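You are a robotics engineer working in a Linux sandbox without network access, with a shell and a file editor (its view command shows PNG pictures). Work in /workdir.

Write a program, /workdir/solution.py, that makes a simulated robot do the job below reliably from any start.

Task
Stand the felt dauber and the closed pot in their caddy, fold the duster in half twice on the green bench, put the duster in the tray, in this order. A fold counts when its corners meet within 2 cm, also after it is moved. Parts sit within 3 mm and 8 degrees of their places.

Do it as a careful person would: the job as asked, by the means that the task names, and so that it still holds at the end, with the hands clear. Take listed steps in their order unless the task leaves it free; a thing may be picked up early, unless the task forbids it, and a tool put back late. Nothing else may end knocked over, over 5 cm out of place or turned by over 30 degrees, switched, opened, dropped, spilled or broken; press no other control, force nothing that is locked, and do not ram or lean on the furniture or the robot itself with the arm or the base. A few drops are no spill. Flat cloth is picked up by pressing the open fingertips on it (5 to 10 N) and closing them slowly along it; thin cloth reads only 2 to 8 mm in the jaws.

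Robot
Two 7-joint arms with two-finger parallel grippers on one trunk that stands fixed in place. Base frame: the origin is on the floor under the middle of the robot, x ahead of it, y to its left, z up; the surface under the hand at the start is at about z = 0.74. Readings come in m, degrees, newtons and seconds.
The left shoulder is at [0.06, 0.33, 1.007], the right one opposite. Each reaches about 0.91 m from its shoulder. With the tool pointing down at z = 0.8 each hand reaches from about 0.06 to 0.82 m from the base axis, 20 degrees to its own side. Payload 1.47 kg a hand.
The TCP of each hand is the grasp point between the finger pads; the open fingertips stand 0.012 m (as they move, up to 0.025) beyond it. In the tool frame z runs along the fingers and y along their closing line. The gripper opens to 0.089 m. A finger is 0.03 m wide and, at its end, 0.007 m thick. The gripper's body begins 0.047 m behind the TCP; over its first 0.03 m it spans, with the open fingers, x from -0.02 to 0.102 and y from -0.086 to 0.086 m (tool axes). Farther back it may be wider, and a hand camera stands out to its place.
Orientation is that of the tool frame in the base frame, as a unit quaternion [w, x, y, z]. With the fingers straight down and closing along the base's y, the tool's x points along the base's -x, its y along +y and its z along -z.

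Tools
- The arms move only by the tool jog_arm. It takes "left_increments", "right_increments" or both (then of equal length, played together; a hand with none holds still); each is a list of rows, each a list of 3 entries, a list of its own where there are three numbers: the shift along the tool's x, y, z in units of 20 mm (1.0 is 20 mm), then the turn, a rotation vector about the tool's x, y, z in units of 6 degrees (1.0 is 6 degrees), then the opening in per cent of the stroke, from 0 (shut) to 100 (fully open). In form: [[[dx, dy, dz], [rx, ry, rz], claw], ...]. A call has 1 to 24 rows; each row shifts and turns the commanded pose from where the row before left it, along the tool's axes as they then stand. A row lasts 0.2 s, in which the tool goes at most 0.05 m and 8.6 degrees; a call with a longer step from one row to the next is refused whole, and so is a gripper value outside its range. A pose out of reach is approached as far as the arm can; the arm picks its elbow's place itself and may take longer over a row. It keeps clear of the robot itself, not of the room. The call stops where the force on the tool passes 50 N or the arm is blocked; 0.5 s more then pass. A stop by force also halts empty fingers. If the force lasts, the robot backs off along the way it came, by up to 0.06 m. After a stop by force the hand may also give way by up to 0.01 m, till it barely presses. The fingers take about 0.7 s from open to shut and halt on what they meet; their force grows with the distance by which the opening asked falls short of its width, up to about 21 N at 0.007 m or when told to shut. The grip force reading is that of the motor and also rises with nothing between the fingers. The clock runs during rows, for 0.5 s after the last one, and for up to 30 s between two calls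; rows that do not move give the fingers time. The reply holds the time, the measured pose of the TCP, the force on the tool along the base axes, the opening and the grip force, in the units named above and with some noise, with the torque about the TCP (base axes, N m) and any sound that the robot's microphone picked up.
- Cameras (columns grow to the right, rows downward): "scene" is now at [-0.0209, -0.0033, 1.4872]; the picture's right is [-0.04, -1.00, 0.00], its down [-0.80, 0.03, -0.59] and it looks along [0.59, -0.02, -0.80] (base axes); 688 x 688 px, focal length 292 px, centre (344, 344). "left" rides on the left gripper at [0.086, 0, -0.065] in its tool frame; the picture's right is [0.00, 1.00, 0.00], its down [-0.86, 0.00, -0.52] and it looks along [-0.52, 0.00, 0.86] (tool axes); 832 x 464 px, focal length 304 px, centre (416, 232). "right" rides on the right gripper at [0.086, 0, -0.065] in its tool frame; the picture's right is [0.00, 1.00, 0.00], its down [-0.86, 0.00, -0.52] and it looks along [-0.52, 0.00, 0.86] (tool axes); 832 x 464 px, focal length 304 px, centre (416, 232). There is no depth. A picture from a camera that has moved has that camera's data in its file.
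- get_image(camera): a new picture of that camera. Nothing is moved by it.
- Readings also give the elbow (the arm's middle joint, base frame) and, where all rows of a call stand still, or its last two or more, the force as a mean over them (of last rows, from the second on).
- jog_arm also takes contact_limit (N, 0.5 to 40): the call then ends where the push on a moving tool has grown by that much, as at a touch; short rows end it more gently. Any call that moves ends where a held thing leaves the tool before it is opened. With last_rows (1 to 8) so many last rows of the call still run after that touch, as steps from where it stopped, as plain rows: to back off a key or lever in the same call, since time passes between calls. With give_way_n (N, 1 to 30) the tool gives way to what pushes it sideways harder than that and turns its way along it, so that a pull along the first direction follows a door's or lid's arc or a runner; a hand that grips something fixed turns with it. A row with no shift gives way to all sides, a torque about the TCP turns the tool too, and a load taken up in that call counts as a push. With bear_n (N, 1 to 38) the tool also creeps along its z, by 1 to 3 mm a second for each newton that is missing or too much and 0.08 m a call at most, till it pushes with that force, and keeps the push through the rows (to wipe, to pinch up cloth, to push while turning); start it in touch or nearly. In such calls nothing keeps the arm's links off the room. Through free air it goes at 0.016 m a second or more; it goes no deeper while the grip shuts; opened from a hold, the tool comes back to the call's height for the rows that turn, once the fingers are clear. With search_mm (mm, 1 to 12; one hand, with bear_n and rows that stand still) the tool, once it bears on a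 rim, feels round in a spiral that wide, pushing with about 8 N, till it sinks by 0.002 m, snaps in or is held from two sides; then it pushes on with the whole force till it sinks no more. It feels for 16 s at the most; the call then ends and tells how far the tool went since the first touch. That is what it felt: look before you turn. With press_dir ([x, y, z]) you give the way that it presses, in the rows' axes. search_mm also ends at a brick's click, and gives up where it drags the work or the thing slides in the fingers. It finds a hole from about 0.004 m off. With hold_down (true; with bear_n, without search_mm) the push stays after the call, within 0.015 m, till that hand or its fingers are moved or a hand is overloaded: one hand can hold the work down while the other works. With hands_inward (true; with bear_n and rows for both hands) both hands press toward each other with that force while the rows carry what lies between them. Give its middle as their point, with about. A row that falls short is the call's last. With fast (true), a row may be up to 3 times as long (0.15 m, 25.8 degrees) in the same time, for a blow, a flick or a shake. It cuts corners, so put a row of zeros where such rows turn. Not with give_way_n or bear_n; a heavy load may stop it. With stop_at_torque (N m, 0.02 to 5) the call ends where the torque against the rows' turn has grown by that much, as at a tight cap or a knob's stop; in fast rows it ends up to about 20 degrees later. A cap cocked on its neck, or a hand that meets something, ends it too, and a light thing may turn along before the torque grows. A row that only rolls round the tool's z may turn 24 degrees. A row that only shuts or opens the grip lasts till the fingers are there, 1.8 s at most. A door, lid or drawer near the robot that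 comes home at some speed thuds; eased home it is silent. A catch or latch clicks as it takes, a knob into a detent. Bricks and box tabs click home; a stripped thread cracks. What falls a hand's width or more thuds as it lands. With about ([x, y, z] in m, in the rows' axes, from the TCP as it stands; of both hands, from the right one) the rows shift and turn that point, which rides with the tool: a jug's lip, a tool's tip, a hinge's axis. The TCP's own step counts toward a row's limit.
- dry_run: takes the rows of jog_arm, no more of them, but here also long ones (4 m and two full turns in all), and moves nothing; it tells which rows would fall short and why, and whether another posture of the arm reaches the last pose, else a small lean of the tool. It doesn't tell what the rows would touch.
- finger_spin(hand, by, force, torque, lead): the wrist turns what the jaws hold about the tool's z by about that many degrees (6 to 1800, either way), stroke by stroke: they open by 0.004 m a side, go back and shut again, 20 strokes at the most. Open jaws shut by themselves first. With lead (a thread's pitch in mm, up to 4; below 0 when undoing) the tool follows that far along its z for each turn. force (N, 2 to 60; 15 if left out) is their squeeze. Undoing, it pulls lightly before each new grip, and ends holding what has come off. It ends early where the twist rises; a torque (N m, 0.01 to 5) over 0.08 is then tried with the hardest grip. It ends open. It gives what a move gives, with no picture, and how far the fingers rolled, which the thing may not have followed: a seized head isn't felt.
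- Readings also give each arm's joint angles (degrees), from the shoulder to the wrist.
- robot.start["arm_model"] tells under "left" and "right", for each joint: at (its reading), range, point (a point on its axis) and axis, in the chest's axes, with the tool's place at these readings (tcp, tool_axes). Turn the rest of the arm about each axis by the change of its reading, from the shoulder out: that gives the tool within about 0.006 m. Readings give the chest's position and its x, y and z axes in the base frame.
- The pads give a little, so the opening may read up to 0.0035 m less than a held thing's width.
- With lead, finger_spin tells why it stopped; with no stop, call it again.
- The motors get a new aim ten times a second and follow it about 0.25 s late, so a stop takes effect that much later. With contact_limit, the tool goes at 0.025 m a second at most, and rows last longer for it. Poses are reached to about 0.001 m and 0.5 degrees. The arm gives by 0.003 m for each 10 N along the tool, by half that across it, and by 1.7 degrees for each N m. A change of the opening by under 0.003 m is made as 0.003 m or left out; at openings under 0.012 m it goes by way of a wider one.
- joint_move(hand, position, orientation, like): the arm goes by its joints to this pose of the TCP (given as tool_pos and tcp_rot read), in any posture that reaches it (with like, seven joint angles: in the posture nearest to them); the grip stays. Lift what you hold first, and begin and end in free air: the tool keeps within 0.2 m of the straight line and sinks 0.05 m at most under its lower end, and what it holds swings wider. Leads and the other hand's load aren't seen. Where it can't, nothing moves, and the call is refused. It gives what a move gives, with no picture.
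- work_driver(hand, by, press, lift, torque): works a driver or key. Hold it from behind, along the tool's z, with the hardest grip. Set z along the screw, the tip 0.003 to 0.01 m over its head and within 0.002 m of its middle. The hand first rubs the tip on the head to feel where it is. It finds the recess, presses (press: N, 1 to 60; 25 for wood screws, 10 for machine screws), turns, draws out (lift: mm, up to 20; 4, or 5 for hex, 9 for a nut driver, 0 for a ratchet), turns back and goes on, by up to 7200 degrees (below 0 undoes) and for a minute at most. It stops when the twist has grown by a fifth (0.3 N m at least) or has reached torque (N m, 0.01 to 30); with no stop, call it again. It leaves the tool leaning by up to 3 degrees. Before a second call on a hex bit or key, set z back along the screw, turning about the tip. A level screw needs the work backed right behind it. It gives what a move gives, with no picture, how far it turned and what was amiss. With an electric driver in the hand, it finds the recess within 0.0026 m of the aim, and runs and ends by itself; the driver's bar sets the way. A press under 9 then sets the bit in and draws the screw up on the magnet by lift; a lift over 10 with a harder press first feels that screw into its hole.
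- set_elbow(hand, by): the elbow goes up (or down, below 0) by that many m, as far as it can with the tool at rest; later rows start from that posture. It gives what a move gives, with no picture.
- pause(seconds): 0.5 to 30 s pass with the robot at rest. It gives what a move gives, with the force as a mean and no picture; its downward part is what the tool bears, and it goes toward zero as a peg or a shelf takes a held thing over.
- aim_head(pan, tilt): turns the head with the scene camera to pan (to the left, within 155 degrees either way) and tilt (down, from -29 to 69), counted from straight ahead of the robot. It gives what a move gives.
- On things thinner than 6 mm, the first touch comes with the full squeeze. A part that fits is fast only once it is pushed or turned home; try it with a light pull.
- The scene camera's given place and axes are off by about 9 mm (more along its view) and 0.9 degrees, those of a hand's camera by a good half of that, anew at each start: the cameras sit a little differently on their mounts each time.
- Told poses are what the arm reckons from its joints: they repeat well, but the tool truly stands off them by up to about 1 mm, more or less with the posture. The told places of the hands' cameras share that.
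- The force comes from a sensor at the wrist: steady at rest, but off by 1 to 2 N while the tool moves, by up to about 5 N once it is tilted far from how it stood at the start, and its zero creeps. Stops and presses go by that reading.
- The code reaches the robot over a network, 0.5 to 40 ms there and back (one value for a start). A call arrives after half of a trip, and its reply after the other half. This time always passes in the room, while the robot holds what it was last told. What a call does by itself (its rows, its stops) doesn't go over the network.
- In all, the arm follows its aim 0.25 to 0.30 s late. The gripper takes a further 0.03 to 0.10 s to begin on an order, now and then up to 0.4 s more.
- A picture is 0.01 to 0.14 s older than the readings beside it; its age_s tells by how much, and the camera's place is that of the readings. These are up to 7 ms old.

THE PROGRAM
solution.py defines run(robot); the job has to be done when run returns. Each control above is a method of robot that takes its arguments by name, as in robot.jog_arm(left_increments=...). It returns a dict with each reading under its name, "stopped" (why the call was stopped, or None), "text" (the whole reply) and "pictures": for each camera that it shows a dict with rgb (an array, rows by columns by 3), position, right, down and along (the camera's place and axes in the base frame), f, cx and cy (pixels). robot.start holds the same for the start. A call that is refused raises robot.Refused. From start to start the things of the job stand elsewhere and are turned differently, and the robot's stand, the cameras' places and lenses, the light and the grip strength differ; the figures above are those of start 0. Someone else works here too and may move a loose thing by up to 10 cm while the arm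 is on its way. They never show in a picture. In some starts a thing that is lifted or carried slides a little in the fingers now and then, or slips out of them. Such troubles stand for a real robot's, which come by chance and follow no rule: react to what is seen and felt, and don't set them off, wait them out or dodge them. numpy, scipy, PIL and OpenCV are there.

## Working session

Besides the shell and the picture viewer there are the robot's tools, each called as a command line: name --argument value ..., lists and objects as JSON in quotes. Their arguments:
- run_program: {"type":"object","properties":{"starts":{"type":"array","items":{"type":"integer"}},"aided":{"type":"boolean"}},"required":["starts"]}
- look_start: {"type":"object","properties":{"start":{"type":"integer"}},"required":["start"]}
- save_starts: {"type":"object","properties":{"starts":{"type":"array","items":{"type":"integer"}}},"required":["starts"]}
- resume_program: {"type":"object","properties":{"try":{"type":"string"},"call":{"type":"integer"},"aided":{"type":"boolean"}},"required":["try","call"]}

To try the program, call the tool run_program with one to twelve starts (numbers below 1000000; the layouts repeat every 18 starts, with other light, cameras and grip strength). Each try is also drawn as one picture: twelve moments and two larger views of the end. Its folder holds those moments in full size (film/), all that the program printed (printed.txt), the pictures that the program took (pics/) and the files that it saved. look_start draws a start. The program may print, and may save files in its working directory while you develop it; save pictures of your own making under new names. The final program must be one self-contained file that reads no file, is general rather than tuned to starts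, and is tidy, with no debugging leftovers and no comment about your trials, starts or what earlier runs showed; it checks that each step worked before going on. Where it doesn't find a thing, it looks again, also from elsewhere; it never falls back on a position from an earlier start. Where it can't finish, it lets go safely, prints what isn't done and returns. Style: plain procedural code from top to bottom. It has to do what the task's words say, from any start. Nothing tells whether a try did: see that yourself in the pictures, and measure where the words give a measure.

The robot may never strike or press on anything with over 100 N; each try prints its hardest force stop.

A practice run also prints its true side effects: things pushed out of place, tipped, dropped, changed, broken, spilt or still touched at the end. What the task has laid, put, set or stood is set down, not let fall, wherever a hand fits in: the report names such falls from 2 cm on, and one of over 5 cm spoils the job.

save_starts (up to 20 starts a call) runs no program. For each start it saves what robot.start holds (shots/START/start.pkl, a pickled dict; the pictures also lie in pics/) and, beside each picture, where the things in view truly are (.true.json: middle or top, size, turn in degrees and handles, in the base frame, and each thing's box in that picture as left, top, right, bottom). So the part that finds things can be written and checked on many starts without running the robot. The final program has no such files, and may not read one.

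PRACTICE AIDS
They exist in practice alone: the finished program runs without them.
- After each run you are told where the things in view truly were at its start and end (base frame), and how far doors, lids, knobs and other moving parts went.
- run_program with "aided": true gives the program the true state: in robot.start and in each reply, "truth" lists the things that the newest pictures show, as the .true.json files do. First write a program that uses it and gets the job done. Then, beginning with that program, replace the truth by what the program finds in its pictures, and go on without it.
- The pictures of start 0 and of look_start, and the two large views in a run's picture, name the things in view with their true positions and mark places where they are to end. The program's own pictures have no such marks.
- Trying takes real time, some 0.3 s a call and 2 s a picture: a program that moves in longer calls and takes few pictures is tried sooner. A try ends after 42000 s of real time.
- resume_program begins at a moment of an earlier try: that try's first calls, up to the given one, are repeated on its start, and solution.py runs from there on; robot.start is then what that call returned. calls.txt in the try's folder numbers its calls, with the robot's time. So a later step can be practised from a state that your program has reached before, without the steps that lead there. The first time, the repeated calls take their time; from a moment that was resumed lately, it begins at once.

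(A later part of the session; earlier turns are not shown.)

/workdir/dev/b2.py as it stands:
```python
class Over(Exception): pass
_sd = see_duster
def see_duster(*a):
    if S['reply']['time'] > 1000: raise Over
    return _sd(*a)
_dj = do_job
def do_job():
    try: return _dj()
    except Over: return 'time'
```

```bash
cd /workdir; cat src/d_cloth.py | head -420
```

```text
# ---------------------------------------------------------------- seeing the duster

EDGE = 0.31   # the duster's side
BLUR = 0.004  # by how much cloth looks wider than it is


def area(outline):
    return np.sum(outline[:, 0] * np.roll(outline[:, 1], -1) - outline[:, 1] * np.roll(outline[:, 0], -1)) / 2


def cover(outline):
    return area(outline) / EDGE ** 2


def mark_out():
    """Finds the middle of the free patch of bench between its left edge and the rigid things."""
    near, left = S['corner']
    right = others()[:, 1].max() + 0.005
    S['patch'] = np.array([max(near + 0.025, 0.32) + EDGE / 2, min((left + right) / 2, right + 0.19, left - 0.165)])


def trace_duster(view, centre, z):
    """The duster's outline at height z, as points 1 mm apart that run anticlockwise, or None."""
    colour, grid = chart(view, view['colour'], centre, 0.35, z, 0.001)
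    (near, left), x, y = S['corner'], grid[..., 0], grid[..., 1]
    green = (x > near + 0.01) & (y < left - 0.01) & (y > others()[:, 1].max() + 0.01)
    yellow = np.where(green, colour[..., 0] - colour[..., 1] > 0.42, colour[..., 1] < -0.33) & (y < left + 0.06)
    yellow = cv2.morphologyEx(yellow.astype(np.uint8), cv2.MORPH_OPEN, np.ones((3, 3), np.uint8))
    contours = [c for c in cv2.findContours(yellow, cv2.RETR_EXTERNAL, cv2.CHAIN_APPROX_NONE)[0] if cv2.contourArea(c) > 5000]
    if not contours:
        return None
    columns, rows = max(contours, key=cv2.contourArea)[:, 0].T
    points = gaussian_filter1d(grid[rows, columns, :2], 1.5, axis=0, mode='wrap')
    run = np.r_[0, np.cumsum(length(np.diff(points, axis=0)))]
    points = np.stack([np.interp(np.arange(0, run[-1], 0.001), run, axis) for axis in points.T], 1)
    return points if area(points) > 0 else points[::-1]


def see_duster(centre, z=1.12):
    """Looks for the duster, first round centre, till all of it is in view. Its outline, or None."""
    spots = [S['patch'], AT['tray'][:2], AT['caddy'][:2]]
    for _ in range(5):
        hand = 'left' if centre[1] > S['patch'][1] - 0.15 else 'right'
        park(OTHER[hand])
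        hover(hand, centre + [0, 0.4 * (z - 0.895)], z, 180 * SIDE[hand] + 90, 100)
        view = S['view'] = look(hand)
        outline = trace_duster(view, centre, BENCH + 0.002)
        if outline is None:
            centre, spots, z = spots[0], spots[1:] + spots[:1], 1.12
            continue
        rows = project(view, np.c_[outline, np.full(len(outline), BENCH)])[:, 1]
        if 3 < rows.min() and rows.max() < 320:
            break
        centre, z = (outline.min(0) + outline.max(0)) / 2 + [0, 0.03 if rows.min() <= 3 else -0.03], 1.12
    return outline


def vertices(outline):
    """The outline's sharp points: their numbers, the angles there and the directions that halve them."""
    ahead, behind = (bearing((np.roll(outline, k, 0) - outline).T) for k in (-25, 25))
    angle = (behind - ahead) % 360
    sharp = np.flatnonzero((angle == minimum_filter1d(angle, 41, mode='wrap')) & (angle < 150))
    return [(i, angle[i], heading(ahead[i] + angle[i] / 2)) for i in sharp]


def cramped(spot):
    return length(others()[:, :2] - spot).min() < 0.035


def by_hand(a, b):
    """Two spots in the order left hand, right hand."""
    return (a, b) if heading(60) @ (a - b) > 0 else (b, a)


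def strain(hand, spot, line=None):
    """By how many degrees the hand has to lean to reach a spot on the bench."""
    return length(leaned(hand, pose_of(hand, spot, BENCH + TIP, 0, (0, 0)), line)[4:6])


def best_edge(outline, inward=None):
    """The two vertices, in anticlockwise order, that look most like the ends of one of the duster's edges, or None.

    If a direction is given, the duster has to lie on that side of the edge.
    """
    choices = [(12, None)]
    points = [v for v in vertices(outline) if not cramped(outline[v[0]] + 0.03 * v[2])]
    for a in points:
        for b in points:
            ends, chord = outline[[a[0], b[0]]], outline[b[0]] - outline[a[0]]
            if 0.17 < length(chord) < EDGE + 0.05 and (inward is None or left_of(unit(chord)) @ inward > 0.8):
                between = np.roll(outline, -a[0], 0)[:(b[0] - a[0]) % len(outline)]
                bulge = abs((between - ends[0]) @ left_of(unit(chord))).max()
                flaw = abs(length(chord) - EDGE) / 0.03 + (abs(a[1] - 92) + abs(b[1] - 92)) / 30 + bulge / 0.02
                flaw += sum(map(strain, SIDE, by_hand(*ends))) / 8 - 0.7 * left_of(unit(chord)) @ S['hem']
                flaw += 1.5 * sum(length(ends - tried).max() < 0.04 for tried in S['in vain'])
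                choices.append((flaw, (a, b)))
    return min(choices, key=lambda choice: choice[0])[1]


def sides_of(outline):
    """The middles of the four sides of a duster that lies as a rectangle, anticlockwise, and how far its outline strays from them."""
    box = cv2.boxPoints(cv2.minAreaRect((outline * 1000).astype(np.float32))).astype(float) / 1000
    box = box if area(box) > 0 else box[::-1]
    middles, stray = [], 0
    for a, b in zip(box, np.roll(box, -1, 0)):
        along, inward = (outline - (a + b) / 2) @ unit(b - a), (outline - a) @ left_of(unit(b - a))
        side = (abs(along) < length(b - a) / 2 - 0.02) & (inward < np.ptp(inward) / 2)
        middles.append((a + b) / 2 + np.median(inward[side]) * left_of(unit(b - a)))
        stray = max(stray, np.ptp(inward[side]))
    return np.array(middles), stray


def side_facing(outline, way):
    """The middle of the side that faces this way, and the direction from there into the duster."""
    middles = sides_of(outline)[0]
    side = np.argmax(middles @ way)
    return middles[side], unit(middles[side - 2] - middles[side])


def lies_as(outline, long, short, slack):
    """True if the outline is a rectangle of about these measures."""
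    middles, stray = sides_of(outline)
    measures = np.sort(length(middles[:2] - middles[2:])) - BLUR
    return stray < 2 * slack and (abs(measures - [short, long]) < slack).all()


def is_square(outline):
    """True if the duster lies folded twice, even if its layers have shifted."""
    return outline is not None and lies_as(outline, EDGE / 2 + 0.012, EDGE / 2, 0.018)


def stagger(outline):
    """How far the top layer's edges show inside the outline at the open corner: at the side opposite the last crease and at the other."""
    sides = [side_facing(outline, way) for way in (-S['crease'], left_of(S['crease']))]
    corner = sides[0][0] + sides[1][0] - sides_of(outline)[0].mean(0)
    depth, run = np.meshgrid(np.arange(0, 0.05, 0.0005), np.arange(0, 0.03, 0.001), indexing='ij')
    light, found = S['view']['colour'] @ np.float32([0.5, 0, 1]), []
    for (_, inward), (_, along) in (sides, sides[::-1]):
        step = 0
        for slant in np.linspace(-0.25, 0.25, 11):
            spots = corner + (depth + slant * run)[..., None] * inward + (run + 0.006)[..., None] * along
            pixels = project(S['view'], np.dstack([spots, np.full(depth.shape, BENCH + 0.008)]))
            patch = cv2.remap(light.astype(np.float32), pixels.astype(np.float32), None, cv2.INTER_LINEAR)
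            step = np.maximum(step, np.median(gaussian_filter1d(patch, 1, 0, 1) - gaussian_filter1d(patch, 8, 0, 1), 1))
        edges = np.flatnonzero((step > 0.0075) & (-step == minimum_filter1d(-step, 13)))
        found.append(depth[edges.max(initial=0), 0])
    return np.array(found)


# ---------------------------------------------------------------- touching the duster

def has_cloth(hand):
    return 0.0008 <= width(hand) < 0.03


def share(gap):
    return gap / STROKE * 100


def tips_at(hand, spot, height, lean=(0, 0), yaw=None, grip=None):
    """The pose that has the shut fingertips at this height over a spot."""
    pose = pose_of(hand, spot, BENCH + height + TIP, yaw, lean, grip)
    pose[:3] = np.r_[spot, BENCH + height] - TIP * frame(leaned(hand, pose))[:, 2]
    return leaned(hand, pose)


def straddle(hand, spot, along, gap):
    """Brings the fingers over a spot, level with each other and a gap apart along a direction."""
    park(OTHER[hand])
    yaw = nearest(bearing(along) + 90, 180 * SIDE[hand], 180)
    return hover(hand, spot, 0.85, yaw, share(gap), leaned(hand, pose_of(hand, spot, 0.86, yaw, (0, 0)), left_of(along))[4:6])


def touch(hands):
    """Lowers the fingertips till they touch. Gives the loads that were felt just before."""
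    travel({hand: [pose_of(hand, z=BENCH + 0.055)] for hand in hands}, rest=2)
    idle = [load(hand) for hand in hands]
    for hand in hands:
        move(hand, z=BENCH + 0.008, step=0.005, contact_limit=3)
    return idle


def pinch(hands, force=8):
    """Presses the open fingertips on the cloth and closes them along it, again where they stay empty. True if each hand has it."""
    start = {hand: pose_of(hand, z=BENCH + 0.055) for hand in hands}
    for _ in range(2):
        travel({hand: [pose_of(hand, z=BENCH + 0.055), start[hand]] for hand in hands})
        touch(hands)
        play({hand: [pose_of(hand, grip=AIM[hand][6] * part) for part in np.r_[1, 1, 1, np.linspace(1, 0, 8), 0, 0]] for hand in hands}, bear_n=force)
        hands = [hand for hand in hands if not has_cloth(hand)]
        if not hands:
            return True
        force = 10
    return False


def pinch_edge(hand, edge, inward, depth, most):
    """Pins all layers with one finger and pushes their edge up to it with the other.

    A bunch thicker than most lies crosswise and is gripped anew. Gives its first thickness, or None if the hand is empty.
    """
    span, tilt = depth + 0.007, 1.5
    if not straddle(hand, edge + inward * (depth - span / 2), inward, span):
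        return None
    roll = AIM[hand][4:6].copy()
    move(hand, lean=roll + tilt * inward)
    idle = touch([hand])[0]
    for _ in range(3):
        play({hand: [pose_of(hand, lean=roll + tilt * inward)] * 5}, bear_n=10)
        force, torque = load(hand) - idle
        uneven = -(torque[:2] @ left_of(inward) + 0.02 * force[:2] @ inward) / max(force[2], 5) / (span + 0.007) - 0.05
        if abs(uneven) < 0.15:
            break
        tilt += 1.6 * np.clip(uneven, -0.5, 0.5)
    pinned = AIM[hand][:2] + inward * span / 2

    def drawn_to(gaps):
        return {hand: [pose_of(hand, pinned - inward * gap / 2, lean=roll + tilt * span / max(gap, 0.02) * inward, grip=share(gap)) for gap in gaps]}

    play(drawn_to(np.r_[np.linspace(span, 0, 9)[1:], 0, 0]), bear_n=10)
    thickness = width(hand)
    for force in (4, 3):
        if width(hand) > most:
            play(drawn_to([0.02, 0.02]), bear_n=10)
            play(drawn_to([0.012, 0.006, 0, 0, 0]), bear_n=force)
    return thickness if has_cloth(hand) else release([hand])


def release(hands, opening=30):
    """Opens the fingers where they are and lifts them clear."""
    travel({hand: [pose_of(hand, grip=opening)] for hand in hands}, rest=1)
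    for hand in hands:
        rise(hand, 0.86)


def drape(hand, end, way):
    """Lowers cloth that hangs from one hand along a slope, so that it trails behind the hand, and lets go."""
    steps = ((-0.2, AIM[hand][2]), (-0.12, min(AIM[hand][2], 0.92)), (0, BENCH + 0.035))
    for _ in range(2):
        if travel({hand: [leaned(hand, pose_of(hand, end + s * way, z, lean=(0, 0))) for s, z in steps]}, 0.025) or not has_cloth(hand):
            break
    release([hand])
    S['hem'] = np.zeros(2)


def abandon():
    """After a grip is lost: lays down on the patch what a hand still holds."""
    keeper = next((hand for hand in SIDE if has_cloth(hand) and AIM[hand][2] > 0.8), None)
    release([hand for hand in SIDE if hand != keeper])
    if keeper:
        park(OTHER[keeper])
        drape(keeper, S['patch'] - [0.11, 0], heading(180))


def pair_turn():
    return nearest(bearing(AIM['left'] - AIM['right']), 60)


def hover_pair(a, b, opening):
    """Brings the hands over two spots, with their fingers closing across the line between them. True if they got there."""
    a, b = by_hand(a, b)
    turn, leans = nearest(bearing(a - b), 60), []
    for hand, spot in zip(SIDE, (a, b)):
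        lean = leaned(hand, pose_of(hand, spot, 0.85, 0, (0, 0)), heading(turn))[4:6]
        leans.append(lean if length(lean) < 20 else (0, 0))
    return (hover('left', a, 0.85, turn + 180, opening, leans[0]) and hover('right', b - [0, 0.15], 0.85, turn - 180, opening)
            and hover('right', b, 0.85, AIM['right'][3], lean=leans[1]))


def carry_pair(steps, span=None, step=0.025, lean=(0, 0), **options):
    """Moves both hands as one through steps of (middle, z, turn, opening); a z of None keeps the height. True if they got through."""
    span, now = span or length((AIM['left'] - AIM['right'])[:2]), pair_turn()
    return travel({hand: [leaned(hand, pose_of(hand, middle + side * span / 2 * heading(turn), z, AIM[hand][3] + turn - now, lean, grip))
                          for middle, z, turn, grip in steps] for hand, side in SIDE.items()}, step, **options)


def lift_pair(first, spot, z):
    """Lifts the cloth to the first height, then on to z over a spot, with the hands side by side."""
    middle, turn = (AIM['left'] + AIM['right'])[:2] / 2, pair_turn()
    steps = [(middle + t * (spot - middle), first + (z - first) * min(1.5 * t, 1), turn + t * (90 - turn), 0) for t in np.linspace(0, 1, 7)]
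    return carry_pair(steps + steps[-1:] * 3) and all(map(has_cloth, SIDE))


def stretch():
    """Draws the hands apart till the cloth between them is taut. The span to go on with, or None if a hand has lost it."""
    travel({hand: [pose_of(hand, (AIM[hand][0], S['patch'][1] + side * 0.2))] for hand, side in SIDE.items()}, 0.005, contact_limit=2.5)
    return length((pos('left') - pos('right'))[:2]) - 0.007 if all(map(has_cloth, SIDE)) else None


# ---------------------------------------------------------------- spreading the duster

def shake_out(outline):
    """Lifts the duster by a single layer, so that it falls open, and lays it on the patch."""
    points = sorted(vertices(outline), key=lambda v: v[1])
    spots = [outline[i] + (0.03 if angle < 70 else 0.055) * halving for i, angle, halving in points]
    spots = sorted([spot for spot in spots if not cramped(spot)] or [outline.mean(0)],
                   key=lambda spot: sum(length(spot - tried).min() < 0.03 for tried in S['in vain']))[:3]
    for spot in spots:
        S['in vain'].append(np.array([spot]))
        hand = min(SIDE, key=lambda hand: length(spot - shoulder(hand)[:2]))
        if straddle(hand, spot, left_of(unit(spot - shoulder(hand)[:2])), 0.04) and pinch([hand], 6) and (width(hand) < 0.005 or spot is spots[-1]):
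            rise(hand, 1.15)
            return drape(hand, S['patch'] - [0.11, 0], heading(180))
        release([hand])


def spread(outline, a, b, top_only):
    """Takes the duster by two vertices, stretches it in the air and draws it down on the patch, with the same face up.

    The edge that was held lands pointing forward, with a pleat behind it.
    """
    inward = left_of(unit(outline[b[0]] - outline[a[0]]))
    deep, opening, force = (0.013, 45, 6) if top_only else (0.005, 55, 8) if cover(outline) < 0.5 else (0.026, 45, 8)
    if not (hover_pair(*[outline[i] + 0.029 * halving + deep * inward for i, _, halving in (a, b)], opening) and pinch(SIDE, force)):
        return release(SIDE)
    way = heading(0 if inward @ left_of(heading(pair_turn())) > 0 else 180)
    end = np.array([0.615 if way[0] > 0 else np.clip(S['corner'][0] + 0.15, 0.44, 0.48), S['patch'][1]])
    span = lift_pair(0.82, end - 0.26 * way, 1.06) and stretch()
    slope, landing = ([(end + s * way, z, 90, 0) for s, z in steps] for steps in (
        ((-0.27, 1.04), (-0.24, 0.99), (-0.12, 0.895)), ((-0.01, 0.815), (0.008, 0.81), (0, 0.774))))
    if not (span and carry_pair(slope, span) and carry_pair(landing, span, 0.018, 25 * way)):
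        return abandon()
    for _ in range(2):
        if carry_pair([(end + s * way, z, 90, 25) for s, z in ((0, 0.775), (0, 0.775), (0, 0.775), (-0.025, 0.825))], span, 0.02, 25 * way):
            break
    release(SIDE, 25)
    S['hem'] = way


def tug(outline, way):
    """Slides the duster by the very edge that faces this way, which draws out pleats, and a hem under the opposite edge."""
    middle, inward = side_facing(outline, way)
    along, depth = (outline - middle) @ left_of(inward), (outline - middle) @ inward
    spots = [middle + aside * left_of(inward) + (0.006 + depth[(abs(along - aside) < 0.012) & (depth < 0.1)].max(initial=-0.02)) * inward
             for aside in (-0.1, 0.1)]
    middle = np.mean(spots, 0)
    end = np.array([np.clip(middle[0] + 0.13 * way[0], max(S['corner'][0] + 0.015, 0.3), 0.76), S['patch'][1]])
    if (end - middle) @ way > 0.02 and hover_pair(*spots, 0):
        touch(SIDE)
        carry_pair([(middle, None, pair_turn(), 0)] * 2 + [(end, None, 90, 0)], step=0.018, bear_n=3)
        release(SIDE, 0)


# ---------------------------------------------------------------- folding the duster

def fold_sheet(outline):
    """Lifts the flat duster along a middle line, so that the halves hang together, and lays it down as a strip."""
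    middles = sides_of(outline)[0]
    lines = [by_hand(a + 0.018 * unit(b - a), b + 0.018 * unit(a - b)) for a, b in zip(middles[:2], middles[2:])]
    line = min(lines, key=lambda ends: sum(map(strain, SIDE, ends)) - 6 * abs(unit(ends[0] - ends[1])[0]))
    if not (hover_pair(*line, 50) and pinch(SIDE)):
        return release(SIDE)
    way = heading(180)
    end = S['patch'] + 0.14 * way
    span = lift_pair(0.925, end - 0.28 * way, 0.925) and stretch()
    slope = ((-0.27, 0.905), (-0.17, 0.88), (-0.12, 0.85), (-0.06, 0.8), (-0.02, 0.775), (0, 0.772))
    if not (span and carry_pair([(end + s * way, z, 90, 0) for s, z in slope], span, 0.02)):
        return abandon()
    for _ in range(2):
        if carry_pair([(end + s * way, z, 90, 20) for s, z in ((0, 0.772), (0, 0.776), (0.04, 0.782), (0.04, 0.86))], step=0.02):
            break
    S['hem'] = np.zeros(2)


def fold_strip(outline):
    """Takes both layers at the strip's right end and carries them over in an arc to its left end."""
    middles = sides_of(outline)[0]
    start, goal = sorted(middles[np.argmax(length(middles[:2] - middles[2:]))::2], key=lambda middle: middle[1])
    way, depth = unit(goal - start), 0.042
    S['crease'] = -way
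    thickness = pinch_edge('left', start, way, depth, 0.0078)
    if not thickness:
        return
    doubled = 0.0055 < thickness < 0.0078
    radius = (length(goal - start) - (0.009 if doubled else 0.019)) / 2 - depth
    way = unit(way - 0.018 * left_of(way))
    arc = [(radius * (1 - np.cos(a)), radius * np.sin(a), np.interp(a, [1.05, 2.6], [0, 30]), 0) for a in np.radians(np.r_[15:151:15, 162, 172])]
    off = [(2 * radius, 0.014, 30, 25)] * 3 + [(2 * radius + 0.025, 0.053, 30, 25), (2 * radius + 0.025, 0.078, 0, 25)]
    arc, off = ([tips_at('left', start + (depth + s) * way, height + 0.002, -lean * way, grip=grip) for s, height, lean, grip in steps] for steps in (arc, off))
    if travel({'left': arc}, 0.02) and not travel({'left': off}, 0.02):
        travel({'left': off[2:]}, 0.02)
    release(['left'])


def pat(outline):
    """Brushes the open side of the folded duster, which the grip has bent up, outward and presses it down."""
    edge, inward = side_facing(outline, -S['crease'])
    for aside in (0, 0.055):
        spot = edge + aside * left_of(inward)
        if straddle('left', spot + 0.075 * inward, left_of(inward), 0):
            travel({'left': [tips_at('left', spot + s * inward, height) for s, height in ((0.075, 0.018), (0.02, 0.012))]}, 0.015)
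            move('left', z=BENCH + 0.008, step=0.005, contact_limit=3)
            play({'left': [AIM['left']] * 6}, bear_n=15)
    rise('left', 0.86)


def is_neat(outline):
    return is_square(outline) and length(stagger(outline)) < 0.026


def is_flat(outline):
    """True if the duster lies open, with none of its corners turned in."""
    if cover(outline) < 0.975 or not lies_as(outline, EDGE, EDGE, 0.011):
        return False
    inward = side_facing(outline, heading(0))[1]
    return min(np.ptp(outline @ unit(inward + side * left_of(inward))) for side in (1, -1)) > EDGE * 2 ** 0.5 - 0.019


def lay_flat(outline):
    """Works on the duster till it lies flat and open. Its outline, or None."""
    S['hem'], S['in vain'], tugs, fails = np.zeros(2), [], 0, 0
    for _ in range(60):
        if outline is None or is_flat(outline):
            return outline
        before, edge = outline, best_edge(outline)
        if tugs and cover(outline) > (0.74 if tugs == 3 else 0.84):
            tug(outline, S['hem'] if tugs % 2 else -S['hem'])
            outline, tugs = see_duster(S['patch']), tugs - 1
```

```bash
cd /workdir; tail -n +420 src/d_cloth.py; cat src/e_main.py
```

```text
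            outline, tugs = see_duster(S['patch']), tugs - 1
        elif edge and fails < 3 and from_tray(outline) > 0.14:
            spread(outline, *edge, top_only=fails > 0 and cover(outline) < 0.6)
            outline, tugs = see_duster(S['patch']), 3 * S['hem'].any()
            if outline is not None:
                fails = fails + 1 if cover(outline) < min(cover(before) + 0.1, 0.74) else 0
                if length(outline.mean(0) - before.mean(0)) < 0.02:
                    S['in vain'].append(before[[edge[0][0], edge[1][0]]])
        else:
            shake_out(outline)
            outline, tugs, fails = see_duster(S['patch']), 0, 0
    return None


def fold_duster():
    """Spreads the duster and folds it twice, starting over where a step has gone wrong. Its outline when folded, or None."""
    outline = see_duster(S['patch'])
    for _ in range(8):
        outline = lay_flat(outline)
        if outline is None:
            break
        fold_sheet(outline)
        outline = see_duster(S['patch'])
        for _ in range(2):
            if outline is not None and lies_as(outline, EDGE, EDGE / 2, 0.008):
                fold_strip(outline)
                outline = see_duster(S['patch'] + [-0.06, 0.08], 0.97)
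                if is_square(outline):
                    pat(outline)
                    outline = see_duster(outline.mean(0), 0.97)
                    if is_neat(outline):
                        return outline
    return None


# ---------------------------------------------------------------- the duster into the tray

def way_in():
    """The direction along the tray in which the duster goes into it."""
    return heading(nearest(AT['tray'][3], -90, 90))


def doorstep():
    """Where the folded duster is to lie before the tray, and the way that its last crease is to face there."""
    wall = AT['tray'][:2] - 0.11 * way_in()
    for more in range(0, 31, 5):
        way = heading(bearing(way_in()) + more)
        goal = wall - (0.12 + 0.08 * abs(way @ left_of(way_in()))) * way
        if strain('right', wall - 0.09 * way, left_of(way)) < 16 and min(strain(hand, goal) for hand in SIDE) < 6:
            break
    return goal, way


def slide(outline, goal, way):
    """Slides the folded duster to a goal under the fingertips, turning its last crease to face this way."""
    middle, turn = sides_of(outline)[0].mean(0), nearest(bearing(way) - bearing(-side_facing(outline, S['crease'])[1]), 0)
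    hand = min(SIDE, key=lambda hand: strain(hand, middle) + strain(hand, goal))
    if straddle(hand, middle, heading(bearing(goal - shoulder(hand)[:2]) + 90 - turn), 0.05):
        touch([hand])
        travel({hand: [AIM[hand]] * 2 + [leaned(hand, pose_of(hand, goal, yaw=AIM[hand][3] + turn, lean=(0, 0)))]}, 0.018, bear_n=5)
        S['crease'] = way
    rise(hand, 0.86)


def draw_in(outline):
    """Takes the folded duster by its closed corner, where all layers hang together, and draws it low over the rim."""
    inward = unit(side_facing(outline, S['crease'])[1] + side_facing(outline, -left_of(S['crease']))[1])
    middle = sides_of(outline)[0].mean(0)
    if not pinch_edge('right', middle + inward * ((outline - middle) @ inward).min(), inward, 0.05, 0.02):
        return
    diagonal, lag = bearing(way_in()) - 45, 17
    start, end = AIM['right'][:2], AT['tray'][:2] + 0.058 * heading(diagonal)
    yaw, turn = AIM['right'][3], nearest(diagonal - bearing(-inward), 0) - lag
    path = [tips_at('right', start, 0.02), tips_at('right', start, 0.06)]
    for part in np.linspace(0, 1, 9)[1:]:
        height = np.interp((1 - part) * length(end - start), [0, 0.04, 0.1], [0.022, 0.045, 0.06])
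        path.append(tips_at('right', start + part * (end - start), height, yaw=yaw + turn * min(2 * part, 1)))
    travel({'right': path}, 0.015)
    release(['right'])
    S['crease'] = way_in()


def smooth(outline, crease, other):
    """Pins a crease with one finger and strokes the top layer out with the other, on the half that is far from the other crease."""
    edge, inward = side_facing(outline, crease)
    pinned = edge + 0.015 * inward - 0.03 * other
    back = np.clip((edge - AT['tray'][:2]) @ inward + 0.085, 0, 0.015)
    if straddle('right', pinned + 0.009 * inward, inward, 0.058):
        travel({'right': [pose_of('right', z=BENCH + 0.06), pose_of('right', pinned + 0.029 * inward, BENCH + 0.035)]}, 0.012)
        move('right', z=BENCH + 0.008, step=0.005, contact_limit=3)
        play({'right': [AIM['right']] * 3}, bear_n=10)
        play({'right': [pose_of('right', pinned + (0.029 + part * (0.012 - back)) * inward, grip=share(0.058 + part * 0.024))
                        for part in np.r_[np.linspace(0, 1, 6), 1]]}, bear_n=10)
    rise('right', 0.86)


def from_tray(outline):
    """How far the duster reaches from the tray's middle toward any of its walls."""
    return abs((outline - AT['tray'][:2]) @ np.array([way_in(), left_of(way_in())]).T).max()


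def see_both(centre):
    """Looks at the duster and finds the tray anew. The duster's outline, or None."""
    outline = see_duster(centre, 0.97)
    tray = find(S['view'], 'tray', AT['tray'], 0.05)
    if tray is None:
        survey(['tray'])
    else:
        AT['tray'] = tray
    return outline


def lay_in_tray(outline):
    """Brings the folded duster into the tray. True if it is seen to lie there with its corners together."""
    for _ in range(10):
        if outline is None or not 0.2 < cover(outline) < 0.33:
            return False
        goal, way = doorstep()
        edge, inward = side_facing(outline, S['crease'])
        middle = edge + EDGE / 4 * inward
        if from_tray(outline) < 0.1:
            break
        if length(middle - AT['tray'][:2]) < 0.045:
            slide(outline, AT['tray'][:2], way_in())
            outline = see_both(AT['tray'][:2])
        elif length(middle - AT['tray'][:2]) < 0.16 or length(middle - goal) < 0.018 and inward @ way < -0.97:
            draw_in(outline)
            outline = see_both(AT['tray'][:2])
        else:
            slide(outline, goal, way)
            outline = see_both(goal + [0, 0.01])
    creases = [S['crease'], -left_of(S['crease'])]
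    for strokes in range(4):
        if not is_square(outline) or from_tray(outline) > 0.115:
            return False
        if strokes == 3 or length(stagger(outline)) < 0.016:
            break
        worse = np.argmax(stagger(outline))
        smooth(outline, creases[worse], creases[1 - worse])
        outline = see_both(AT['tray'][:2])
    return length(stagger(outline)) < 0.022


# ---------------------------------------------------------------- the job

def begin(robot):
    S.update(robot=robot, reply=robot.start, model=robot.start['arm_model'], chest=np.array(robot.start['chest position']))
    AT.clear()
    for hand, side in SIDE.items():
        picture = robot.start['pictures'][hand]['rgb']
        S[hand + ' mount'], S[hand + ' green'] = find_mount(picture), bench_colour(picture)
        yaw = bearing(pos(hand) - shoulder(hand)) + side * (robot.start[hand + '_joint angles'][6] + 170)
        AIM[hand] = np.array([0, 0, 0, yaw, 0, 0, 100.])
        AIM[hand] = measured(hand)


def do_job():
    """Does the steps in their order. Gives what is not done, or None."""
    hover('left', (0.42, 0.42), 1.08, 270)
    S['corner'] = find_bench(look('left'))
    if not survey(['caddy', 'dauber', 'pot', 'lid', 'tray']):
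        return 'nothing is put away, since the caddy, the tray or one of the parts was not found'
    for name in ('dauber', 'pot', 'lid'):
        if not stow(name):
            return f'the {name} is not in its place, and the steps after that are left'
    for _ in range(4):
        survey(['tray'])
        mark_out()
        outline = fold_duster()
        if outline is None:
            return 'the duster is not folded and not in the tray'
        if lay_in_tray(outline):
            return next((f'the {name} has left its place' for name in ('dauber', 'lid') if not stow(name)), None)
    return 'the duster does not lie folded in the tray'


def set_down(hand):
    """Lowers what the hand still holds till it bears, and lets go."""
    AIM[hand] = measured(hand)
    if 0.0008 < width(hand) < 0.06 and S['reply'][hand + '_grip_force'] > 3:
        move(hand, z=BENCH + TIP + 0.005, grip=0, step=0.005, contact_limit=4)
    release([hand], 100)


def run(robot):
    begin(robot)
    try:
        left_over = do_job()
    except robot.Refused as refusal:
        left_over = f'the job was broken off, since the robot refused a move ({refusal})'
        for hand in SIDE:
            set_down(hand)
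    for hand in SIDE:
        park(hand)
    print(f'Not done: {left_over}.' if left_over else 'Done.')
```

```bash
cd /workdir; cat src/a_motion.py; cat dev/tl.py; cat dev/resume.py; cat dev/xs.py; cat dev/b2.py
```

```text
"""Stands the dauber and the closed pot in their caddy, folds the duster twice and lays it in the tray.

A pose is [x, y, z, yaw, lean x, lean y, opening]: the TCP in metres, the turn of the hand about the upright
and the lean of its fingertips in degrees, and the opening in per cent.
"""
import cv2
import numpy as np
from scipy.ndimage import gaussian_filter1d, minimum_filter1d
from scipy.optimize import least_squares
from scipy.spatial.transform import Rotation as Rot

BENCH = 0.74     # height of the bench
TIP = 0.025      # from the TCP to the tips of the shut fingers
STROKE = 0.0888  # full opening of the fingers
SIDE = {'left': 1, 'right': -1}
OTHER = {'left': 'right', 'right': 'left'}
S = {}    # the robot, its last reply and what has been measured
AIM = {}  # the commanded pose of each hand
AT = {}   # where each rigid thing was last seen


def heading(degrees):
    return np.array([np.cos(np.radians(degrees)), np.sin(np.radians(degrees))])


def bearing(vector):
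    return np.degrees(np.arctan2(vector[1], vector[0]))


def length(vector):
    return np.linalg.norm(vector, axis=-1)


def unit(vector):
    return vector / max(length(vector), 1e-9)


def left_of(vector):
    return np.array([-vector[1], vector[0]])


def nearest(angle, wanted, period=360):
    return wanted + (angle - wanted + period / 2) % period - period / 2


# ---------------------------------------------------------------- moving

def pos(hand):
    return np.array(S['reply'][hand + '_tool_pos'], float)


def width(hand):
    return S['reply'][hand + '_grip_width']


def load(hand):
    """The force and the torque on the tool."""
    return np.array([S['reply'][hand + '_force'], S['reply'][hand + '_torque']])


def frame(pose):
    """The tool's axes in a pose."""
    lean = Rot.from_rotvec(np.radians([pose[5], -pose[4], 0]))
    return (lean * Rot.from_euler('z', pose[3], degrees=True)).as_matrix() @ np.diag([-1., 1, -1])


def measured(hand):
    """The pose that the readings tell."""
    w, x, y, z = S['reply'][hand + '_tcp_rot']
    axes = Rot.from_quat([x, y, z, w]).as_matrix()
    lean = np.degrees(np.arccos(np.clip(-axes[2, 2], -1, 1))) * unit(axes[:2, 2])
    upright = Rot.from_rotvec(np.radians([-lean[1], lean[0], 0])).as_matrix() @ axes
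    return np.r_[pos(hand), nearest(bearing(-upright[:, 0]), AIM[hand][3]), lean, AIM[hand][6]]


def pose_of(hand, xy=None, z=None, yaw=None, lean=None, grip=None):
    """The hand's commanded pose with some entries changed."""
    pose = AIM[hand].copy()
    for value, entry in ((xy, slice(0, 2)), (z, 2), (yaw, 3), (lean, slice(4, 6)), (grip, 6)):
        if value is not None:
            pose[entry] = value
    return pose


def shoulder(hand):
    return S['chest'] + S['model'][hand]['point'][0]


def wrist_ray(hand, pose):
    return pose[:3] - 0.247 * frame(pose)[:, 2] - shoulder(hand)


def in_reach(hand, pose):
    return 0.235 < length(wrist_ray(hand, pose)) < 0.705


def leaned(hand, pose, line=None):
    """The pose with as much added lean as brings it within reach; if a line is given, along that line only."""
    pose, away = pose.copy(), unit((pose[:3] - shoulder(hand))[:2])
    if line is not None:
        away = line * np.sign(line @ away)
    while not in_reach(hand, pose) and length(pose[4:6]) < 45:
        pose[4:6] += away * np.sign(length(wrist_ray(hand, pose)) - 0.5)
    return pose


def forward(hand, joints):
    """Elbow, TCP and tool axes at these joint angles."""
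    model = S['model'][hand]
    turns = Rot.from_rotvec(np.array(model['axis']) * np.radians(joints - model['at'])[:, None]).as_matrix()
    axes, shift, points = np.eye(3), S['chest'], []
    for turn, point in zip(turns, np.array(model['point'])):
        points.append(axes @ point + shift)
        shift = shift + axes @ (point - turn @ point)
        axes = axes @ turn
    return points[3], axes @ model['tcp'] + shift, axes @ np.array(model['tool_axes']).T


def posture(hand, pose):
    """Joint angles that reach the pose with the elbow swung outward, or None."""
    side, wanted, ray = SIDE[hand], frame(pose), unit(wrist_ray(hand, pose))
    outward = unit(side * np.cross([0, 0, 1], ray))
    normal = heading(-30) @ [outward, side * np.cross(ray, outward)]

    def miss(joints):
        elbow, tcp, axes = forward(hand, joints)
        return np.r_[tcp - pose[:3], 0.3 * Rot.from_matrix(wanted.T @ axes).as_rotvec(), 0.05 * (elbow - shoulder(hand)) @ normal]

    limits = np.array(S['model'][hand]['range']) + [6, -6]
    limits[1, 0] = 0
    guess = [-side * bearing(ray) - 60, 40, 70, 120, -35, 55, side * (pose[3] - bearing(ray)) - 155]
    solved = least_squares(miss, np.clip(guess, limits[:, 0] + 1, limits[:, 1] - 1), bounds=limits.T, x_scale=50, max_nfev=60)
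    return solved.x if length(solved.fun[:6]) < 0.001 else None


def swing(hand, pose):
    """Moves by the joints into a roomy posture. True if that was possible."""
    joints = posture(hand, pose)
    if joints is None:
        return False
    x, y, z, w = Rot.from_matrix(frame(pose)).as_quat()
    try:
        S['reply'] = S['robot'].joint_move(hand=hand, position=pose[:3].tolist(), orientation=[w, x, y, z], like=joints.tolist())
    except S['robot'].Refused:
        return False
    AIM[hand] = np.r_[pose[:6], AIM[hand][6]]
    if S['reply']['stopped']:
        AIM[hand] = measured(hand)
    return not S['reply']['stopped']


def play(paths, **options):
    """Runs equally long lists of poses, one row each. True if they were run to the end."""
    for first in range(0, len(next(iter(paths.values()))), 24):
        rows = {hand + '_increments': [] for hand in paths}
        for hand, poses in paths.items():
            for pose in poses[first:first + 24]:
                back = frame(AIM[hand]).T
                shift = back @ (pose[:3] - AIM[hand][:3]) / 0.02
                turn = np.degrees(Rot.from_matrix(back @ frame(pose)).as_rotvec()) / 6
                rows[hand + '_increments'].append([shift.tolist(), turn.tolist(), float(np.clip(pose[6], 0, 100))])
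                AIM[hand] = pose
        S['reply'] = S['robot'].jog_arm(**rows, **options)
        cut = S['reply']['stopped'] or 'out of reach' in S['reply']['text']
        for hand in paths:
            if cut or 'bear_n' in options or length(pos(hand) - AIM[hand][:3]) > 0.015:
                AIM[hand] = measured(hand)
        if cut:
            return False
    return True


def travel(ways, step=0.035, rest=0, **options):
    """Takes one hand, or both in step, through their lists of poses."""
    paths = {hand: [AIM[hand]] for hand in ways}
    for goals in zip(*ways.values()):
        changes = [goal - paths[hand][-1] for hand, goal in zip(ways, goals)]
        count = max(max(length(d[:3]) / step, (abs(d[3]) + length(d[4:6])) / 8, 1) for d in changes)
        for hand, goal in zip(ways, goals):
            paths[hand] += list(np.linspace(paths[hand][-1], goal, int(np.ceil(count - 1e-6)) + 1)[1:])
    return play({hand: path[1:] + [path[-1]] * rest for hand, path in paths.items()}, **options)


def move(hand, xy=None, z=None, yaw=None, lean=None, grip=None, **options):
    return travel({hand: [pose_of(hand, xy, z, yaw, lean, grip)]}, **options)


def rise(hand, z):
    """Lifts a hand that is lower than z. A stop that letting go has caused is passed over."""
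    for _ in range(2):
        if AIM[hand][2] < z - 0.005:
            travel({hand: [leaned(hand, pose_of(hand, z=z))]})


def hover(hand, xy, z, yaw, grip=None, lean=(0, 0)):
    """Takes an empty hand over everything on the bench to a pose. True if it got there."""
    goal = leaned(hand, pose_of(hand, xy, z, yaw, lean, grip))
    far = length(goal[:2] - AIM[hand][:2]) > 0.2 or abs(yaw - AIM[hand][3]) > 40
    level = max(z, 0.98 if far else 0.85)
    rise(hand, level)
    above = leaned(hand, pose_of(hand, xy, level, yaw, lean, grip))
    if far:
        swing(hand, above)
    return travel({hand: [above, goal]}) or travel({hand: [above, goal]})


def park(hand):
    """Takes a hand out of the other one's way, sideways at first where the two are close."""
    spot, gap = np.array([0.42, SIDE[hand] * 0.56]), (AIM[hand] - AIM[OTHER[hand]])[:2]
    if length(AIM[hand][:2] - spot) > 0.02:
        if length(gap) < 0.26:
            travel({hand: [leaned(hand, pose_of(hand, AIM[OTHER[hand]][:2] + 0.28 * unit(gap), max(AIM[hand][2], 0.88)))]})
        hover(hand, spot, 1.06, 270 if hand == 'left' else -150, 100)
# tl.py RUN START:k,k-k ... chosen tiles of dbg.jpg
import sys,cv2,numpy as np
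T=[]
for a in sys.argv[2:]:
    s,ks=a.split(':'); im=cv2.imread('/workdir/runs/%s_start%s/dbg.jpg'%(sys.argv[1],s))
    for part in ks.split(','):
        r=[int(v) for v in part.split('-')]
        for k in range(r[0],r[-1]+1):
            t=im[k//6*300:k//6*300+300,k%6*300:k%6*300+300].copy()
            if t.shape[0]==300 and t.any(): t=cv2.convertScaleAbs(t,alpha=1.25); cv2.putText(t,'%s:%d'%(s,k),(4,294),0,0.55,(0,255,255),1); T.append(t)
T+=[T[0]*0]*(-len(T)%6)
cv2.imwrite('/workdir/dev/v.jpg',np.vstack([np.hstack(T[i:i+6]) for i in range(0,len(T),6)]))
# resume.py RUN K EXPERIMENT : builds a solution.py that goes on from the K-th look at the duster
from o2 import *
import pickle,re,os,base64
run_,k,exp=sys.argv[1],int(sys.argv[2]),sys.argv[3]
d='/workdir/runs/'+run_; D=pickle.load(open(d+'/data.pkl','rb'))[k]
if 'S' in D: st=D['S']; aim=D['AIM']
else:
    calib(d); s0,_=load0(int(run_.split('start')[1])%18); AT.update(D['AT']); S['corner']=D['corner']; mark_out()
    st={k:v for k,v in S.items() if k!='robot'}; st.update(model=s0['arm_model'],chest=np.array(s0['chest position']),trailing=np.zeros(2))
    aim={'left':np.r_[S['patch']+[0,0.09],1.12,270,0,0,100],'right':np.array([0.42,-0.56,1.06,-150,0,0,100])}
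st['in vain']=[]
def plain(v): return {k:plain(x) for k,x in v.items()} if isinstance(v,dict) else ('np',v.tolist()) if isinstance(v,np.ndarray) else v
code='''
array=np.array
def _un(v): return {k:_un(x) for k,x in v.items()} if isinstance(v,dict) else np.array(v[1]) if isinstance(v,tuple) and v[0]=='np' else v
def _run(robot):
    S.update(_un(%r)); AT.update(_un(%r)); AIM.update(_un(%r)); S['robot']=robot; S['reply']=robot.pause(seconds=0.5)
    experiment()
'''%(plain(st),plain(D['AT']),plain(aim))
open('/workdir/solution.py','w').write(''.join(open(f).read() for f in sorted(glob.glob('/workdir/src/[a-ez]_*.py')))+code+open('/workdir/dev/'+exp).read())
compile(open('/workdir/solution.py').read(),'s','exec')
print([l[:60] for l in open(d+'/calls.txt') if 'get_image' in l and abs(float(re.findall(r'[\d.]+',l)[1])-D['time'])<1.5])
SN=[]
def snap(hand,tag):
    p=S['robot'].get_image(camera=hand)['pictures'][hand]['rgb']
    im=cv2.convertScaleAbs(cv2.resize(np.ascontiguousarray(p[224:444,266:566,::-1]),(375,275)),alpha=1.4); cv2.putText(im,tag+' w%.1f'%(1000*width(hand)),(4,16),0,0.55,(255,255,255),1); SN.append(im)
    r=SN+[im*0]*(-len(SN)%4); cv2.imwrite('snap.jpg',np.vstack([np.hstack(r[k:k+4]) for k in range(0,len(r),4)]))
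    log('  ',tag,'z%.1f'%(pos(hand)[2]*1000-765),'w%.1f'%(1000*width(hand)),load(hand).round(2).tolist(),gaps().split(' top')[0])
_sd = see_duster
def see_duster(*a):
    if S['reply']['time'] > 1000: raise Over
    return _sd(*a)
_dj = do_job
def do_job():
    try: return _dj()
    except Over: return 'time'
```

```bash
cd /workdir; python3 dev/tl.py 087 85:1-18; cat src/z_dev.py
```

```text
# ================= development hooks
import functools, builtins, traceback, time
LOG = open('log.txt', 'w')
def log(*a): builtins.print('t%.0f' % S['reply']['time'] if 'reply' in S else '', *a, file=LOG, flush=True)
TN = {'dauber': 'felt dauber', 'lying dauber': 'felt dauber', 'pot': 'turned pot', 'lid': 'turned lid'}
TRUE = {}
def _upd(r):
    t = r.get('truth')
    if isinstance(t, dict): t = t.get('things', t)
    for x in t or []: TRUE[x['name']] = x
def mm(v): return '(' + ' '.join('%.0f' % (1000 * x) for x in v) + ')'
def tpos(name):
    t = TRUE.get(TN.get(name, name))
    return None if t is None else np.array((t.get('centre') or t['top'])[:2])
def tstate(name):
    t = TRUE.get(TN.get(name, name))
    return '' if t is None or 'foot_top_z' not in t else '%s foot %.1f tilt %s' % (mm(t['centre'][:2]), t['foot_top_z'][0] * 1000, t['tilt'])
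def gaps():
    t = TRUE.get('duster')
    if t is None: return ''
    C = np.array(t['own_corners']); d = lambda i, j: np.linalg.norm(C[i] - C[j]) * 1000
    g = sorted([d(0, 1), d(2, 3), d(0, 3), d(1, 2), d(0, 2), d(1, 3)])
    return 'gap %s top %.0f ' % ('%.0f' % g[-1] if g[-1] < 100 else '%.0f,%.0f' % tuple(g[:2]), t['top_z'] * 1000 - 740) + ''.join(mm(c - [0, 0, 0.74]) for c in C)
class Spy:
    def __init__(self, r): self.r = r; self.start = r.start; self.Refused = r.Refused; _upd(r.start)
    def __getattr__(self, k):
        f = getattr(self.r, k)
        def g(**kw):
            try: r = f(**kw)
            except self.Refused as e: log('  REFUSED', k, str(e)[:150]); raise
            _upd(r)
            if kw.get('bear_n') == 10 and len(kw.get('left_increments') or kw['right_increments']) == 10: S['wlog'] = min(r['left_grip_width'], r['right_grip_width'])
            if k == 'get_image': S['pic'] = r['pictures'][kw['camera']]
            if r.get('stopped') and 'as much as was asked' not in r['stopped']: log('  STOP', k, r['stopped'][:160])
            if 'out of reach' in r.get('text', ''): log('  SHORT', [l[-90:] for l in r['text'].split('\n') if 'out of reach' in l][:1], {h: AIM[h].round(2).tolist() for h in SIDE if h + '_increments' in kw})
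            if 'search_mm' in kw: log('  SEARCH from', [mm(pos(h)) for h in SIDE if h + '_increments' in kw])
            return r
        return g
def hook(name, after):
    if name not in globals(): return
    f = globals()[name]
    @functools.wraps(f)
    def g(*a, **k):
        r = f(*a, **k)
        try: after(r, *a, **k)
        except Exception: log('hook', name, traceback.format_exc()[-300:])
        return r
    globals()[name] = g
def _find(r, view, name, *a, **k):
    t = tpos(name)
    log(' find', name, None if r is None else '%s %.0f sc%.2f err%s' % (mm(r[:2]), r[3], match(view, name, r), mm(r[:2] - t) if t is not None else ''), tstate(name) if r is None or (t is not None and length(r[:2] - t) > 0.004) else '')
hook('find', _find)
hook('swing', lambda r, h, p: r or log('  NOSWING', h, p.round(2).tolist()))
for _n in ('pick', 'carry', 'insert', 'seated'):
    hook(_n, lambda r, h, name, *a, _n=_n: log(_n, h, name, r, mm(pos(h)), 'w%.1f' % (width(h) * 1000), 'F', np.round(S['reply'][h + '_force']).tolist(), tstate(name)))
hook('stow', lambda r, name: log('STOW', name, r))
hook('find_bench', lambda r, v: log('bench', mm(r), mm(np.array(TRUE['green bench']['top'][:2]) + [-0.34, 0.64]) if 'green bench' in TRUE else ''))
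import pickle
DBG = []; DATA = []
def tile(im, tag):
    cv2.putText(im, str(tag), (4, 16), 0, 0.5, (255, 255, 255), 1)
    DBG.append(im)
    r = DBG + [np.zeros_like(im)] * (-len(DBG) % 6)
    cv2.imwrite('dbg.jpg', np.vstack([np.hstack(r[k:k + 6]) for k in range(0, len(r), 6)]))
def _trace(r, view, centre, z):
    if r is None: return log(' trace None')
    c = (r.min(0) + r.max(0)) / 2; half = 0.2 if np.ptp(r, axis=0).max() > 0.22 else 0.125; cell = half / 150
    im = np.ascontiguousarray(chart(view, S['pic']['rgb'], c, half, z, cell)[0][:300, :300][::-1, ::-1, ::-1])
    px = lambda p: tuple(int(round(v)) for v in (299 - (p[:2] - c + half) / cell)[::-1])
    t = TRUE.get('duster')
    for k, q in enumerate(np.array(t['own_corners']) if t else []):
        cv2.circle(im, px(q), 2, (255, 0, 0), 1); cv2.putText(im, str(k), px(q), 0, 0.45, (255, 60, 60), 1)
    S.setdefault('in vain', []); S.setdefault('hem', np.zeros(2)); e = best_edge(r)
    if e: cv2.line(im, px(r[e[0][0]]), px(r[e[1][0]]), (0, 0, 255), 1)
    m, stray = sides_of(r)
    txt = 'A%.2f %.0fx%.0f s%.0f' % (area(r) / EDGE ** 2, *(1000 * np.sort(length(m[:2] - m[2:]))), 1000 * stray)
    if 'crease' in S and is_square(r): txt += ' st%.0f,%.0f' % tuple(1000 * stagger(r))
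    tile(im, 't%.0f ' % S['reply']['time'] + txt); log('T', txt, gaps() if area(r) < 0.06 and stray < 0.04 else '')
    DATA.append(dict(view={k: view[k] for k in ('at', 'axes')}, rgb=S['pic']['rgb'], outline=r, truth=t, time=S['reply']['time'], green={h: S[h + ' green'] for h in SIDE}, AT=dict(AT), corner=S['corner'], AIM=dict(AIM), S={k: v for k, v in S.items() if k not in ('robot', 'reply', 'pic', 'view')}))
    pickle.dump(DATA, open('data.pkl', 'wb'))
hook('trace_duster', _trace)
def state(): return ' | '.join('%s w%.1f' % (mm(pos(h)), width(h) * 1000) for h in SIDE)
hook('pinch_edge', lambda r, h, *a: log(' pinch_edge', bool(r), 'd%.0f w%.1f>%.1f' % (1000 * a[2], 1000 * S.get('wlog', 0), 1000 * width(h)), gaps().split(' top')[0]))
hook('pinch', lambda r, hands, *a: (r and len(hands) == 2) or log(' pinch', r, [round(1000 * width(h), 1) for h in hands]))
for _n in ('lift_pair', 'hover_pair', 'straddle', 'abandon', 'drape'):
    hook(_n, lambda r, *a, _n=_n, **k: r or log(' ' + _n, r, state()))
def mark(tag): log('   ', tag, gaps().split('top')[-1])
hook('stretch', lambda r: log('  span', r and round(r * 1000), [round(width(h) * 1000, 1) for h in SIDE]))
for _n in ('spread', 'tug', 'shake_out', 'fold_sheet', 'fold_strip', 'pat', 'slide', 'draw_in', 'smooth', 'lay_in_tray', 'do_job'):
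    hook(_n, lambda r, *a, _n=_n, **k: log(_n.upper(), '' if r is None else r, gaps().split(' top')[0] if _n == 'pat' else ''))
hook('drag', lambda r, *a: log('DRAG'))
hook('mark_out', lambda r: log('patch', mm(S['patch']), mm(S['corner'])))
_run = run
def run(robot):
    try: _run(Spy(robot))
    except Exception: log(traceback.format_exc()); raise
```

View /workdir/dev/v.jpg

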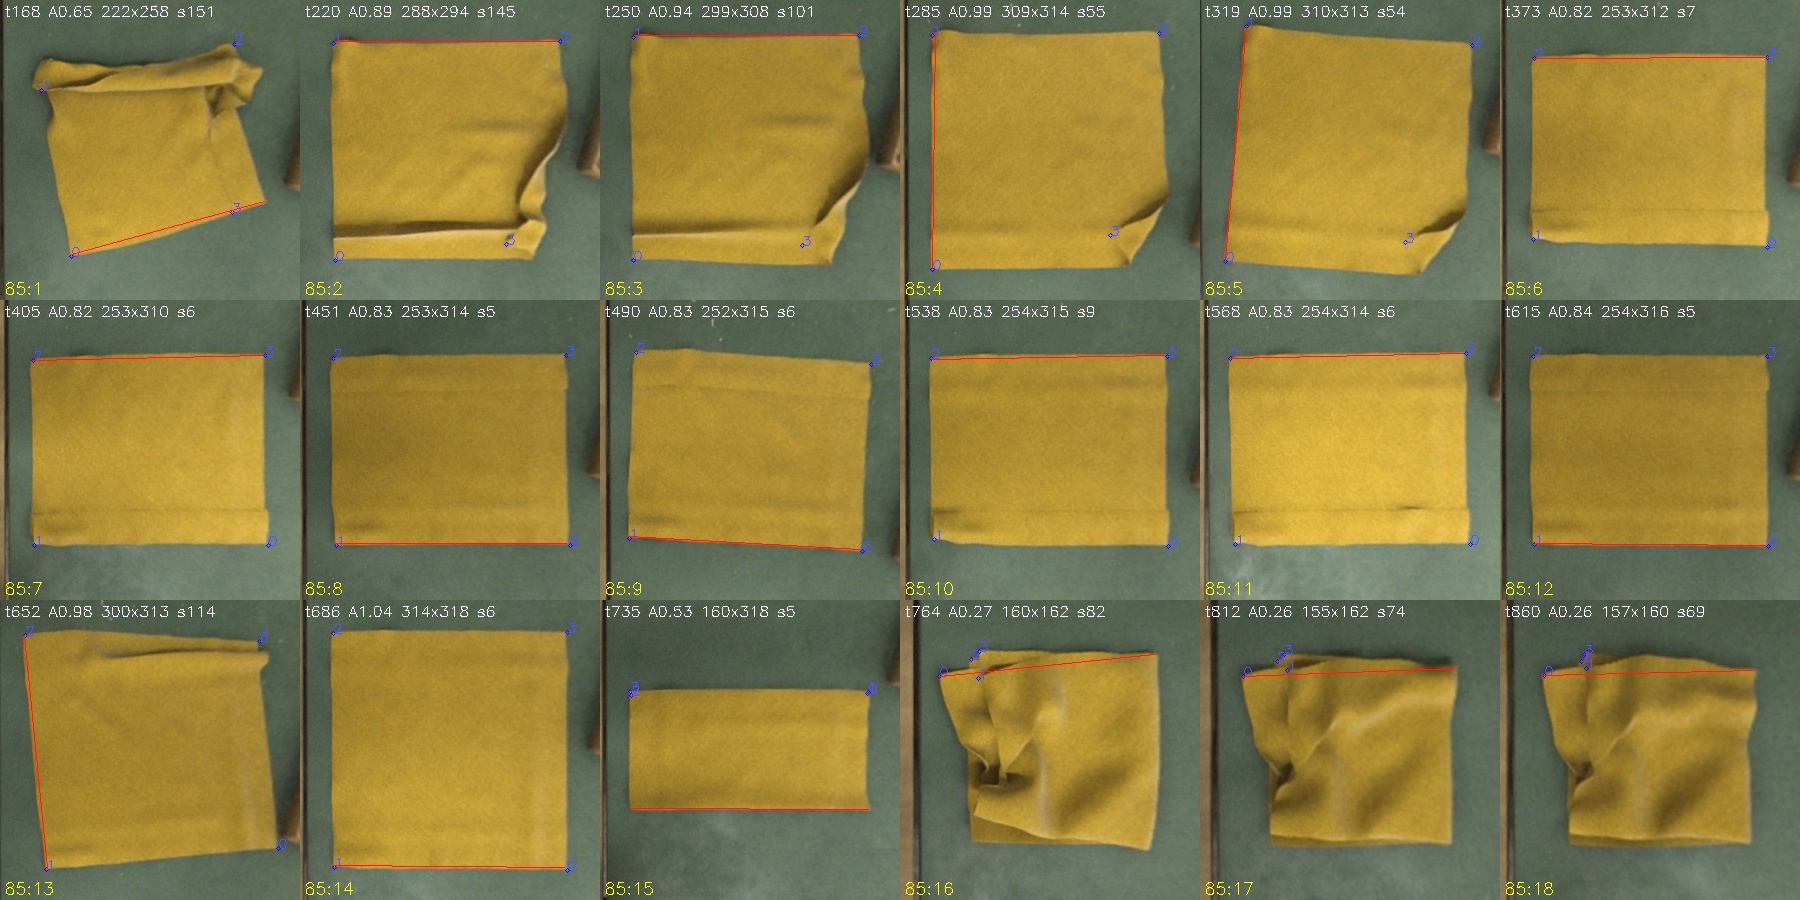

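```bash
cd /workdir; python3 dev/tl.py 087 90:14-19 91:6-11 94:3-8 98:5-7 89:6,7,15
```

```text
(no output)
```

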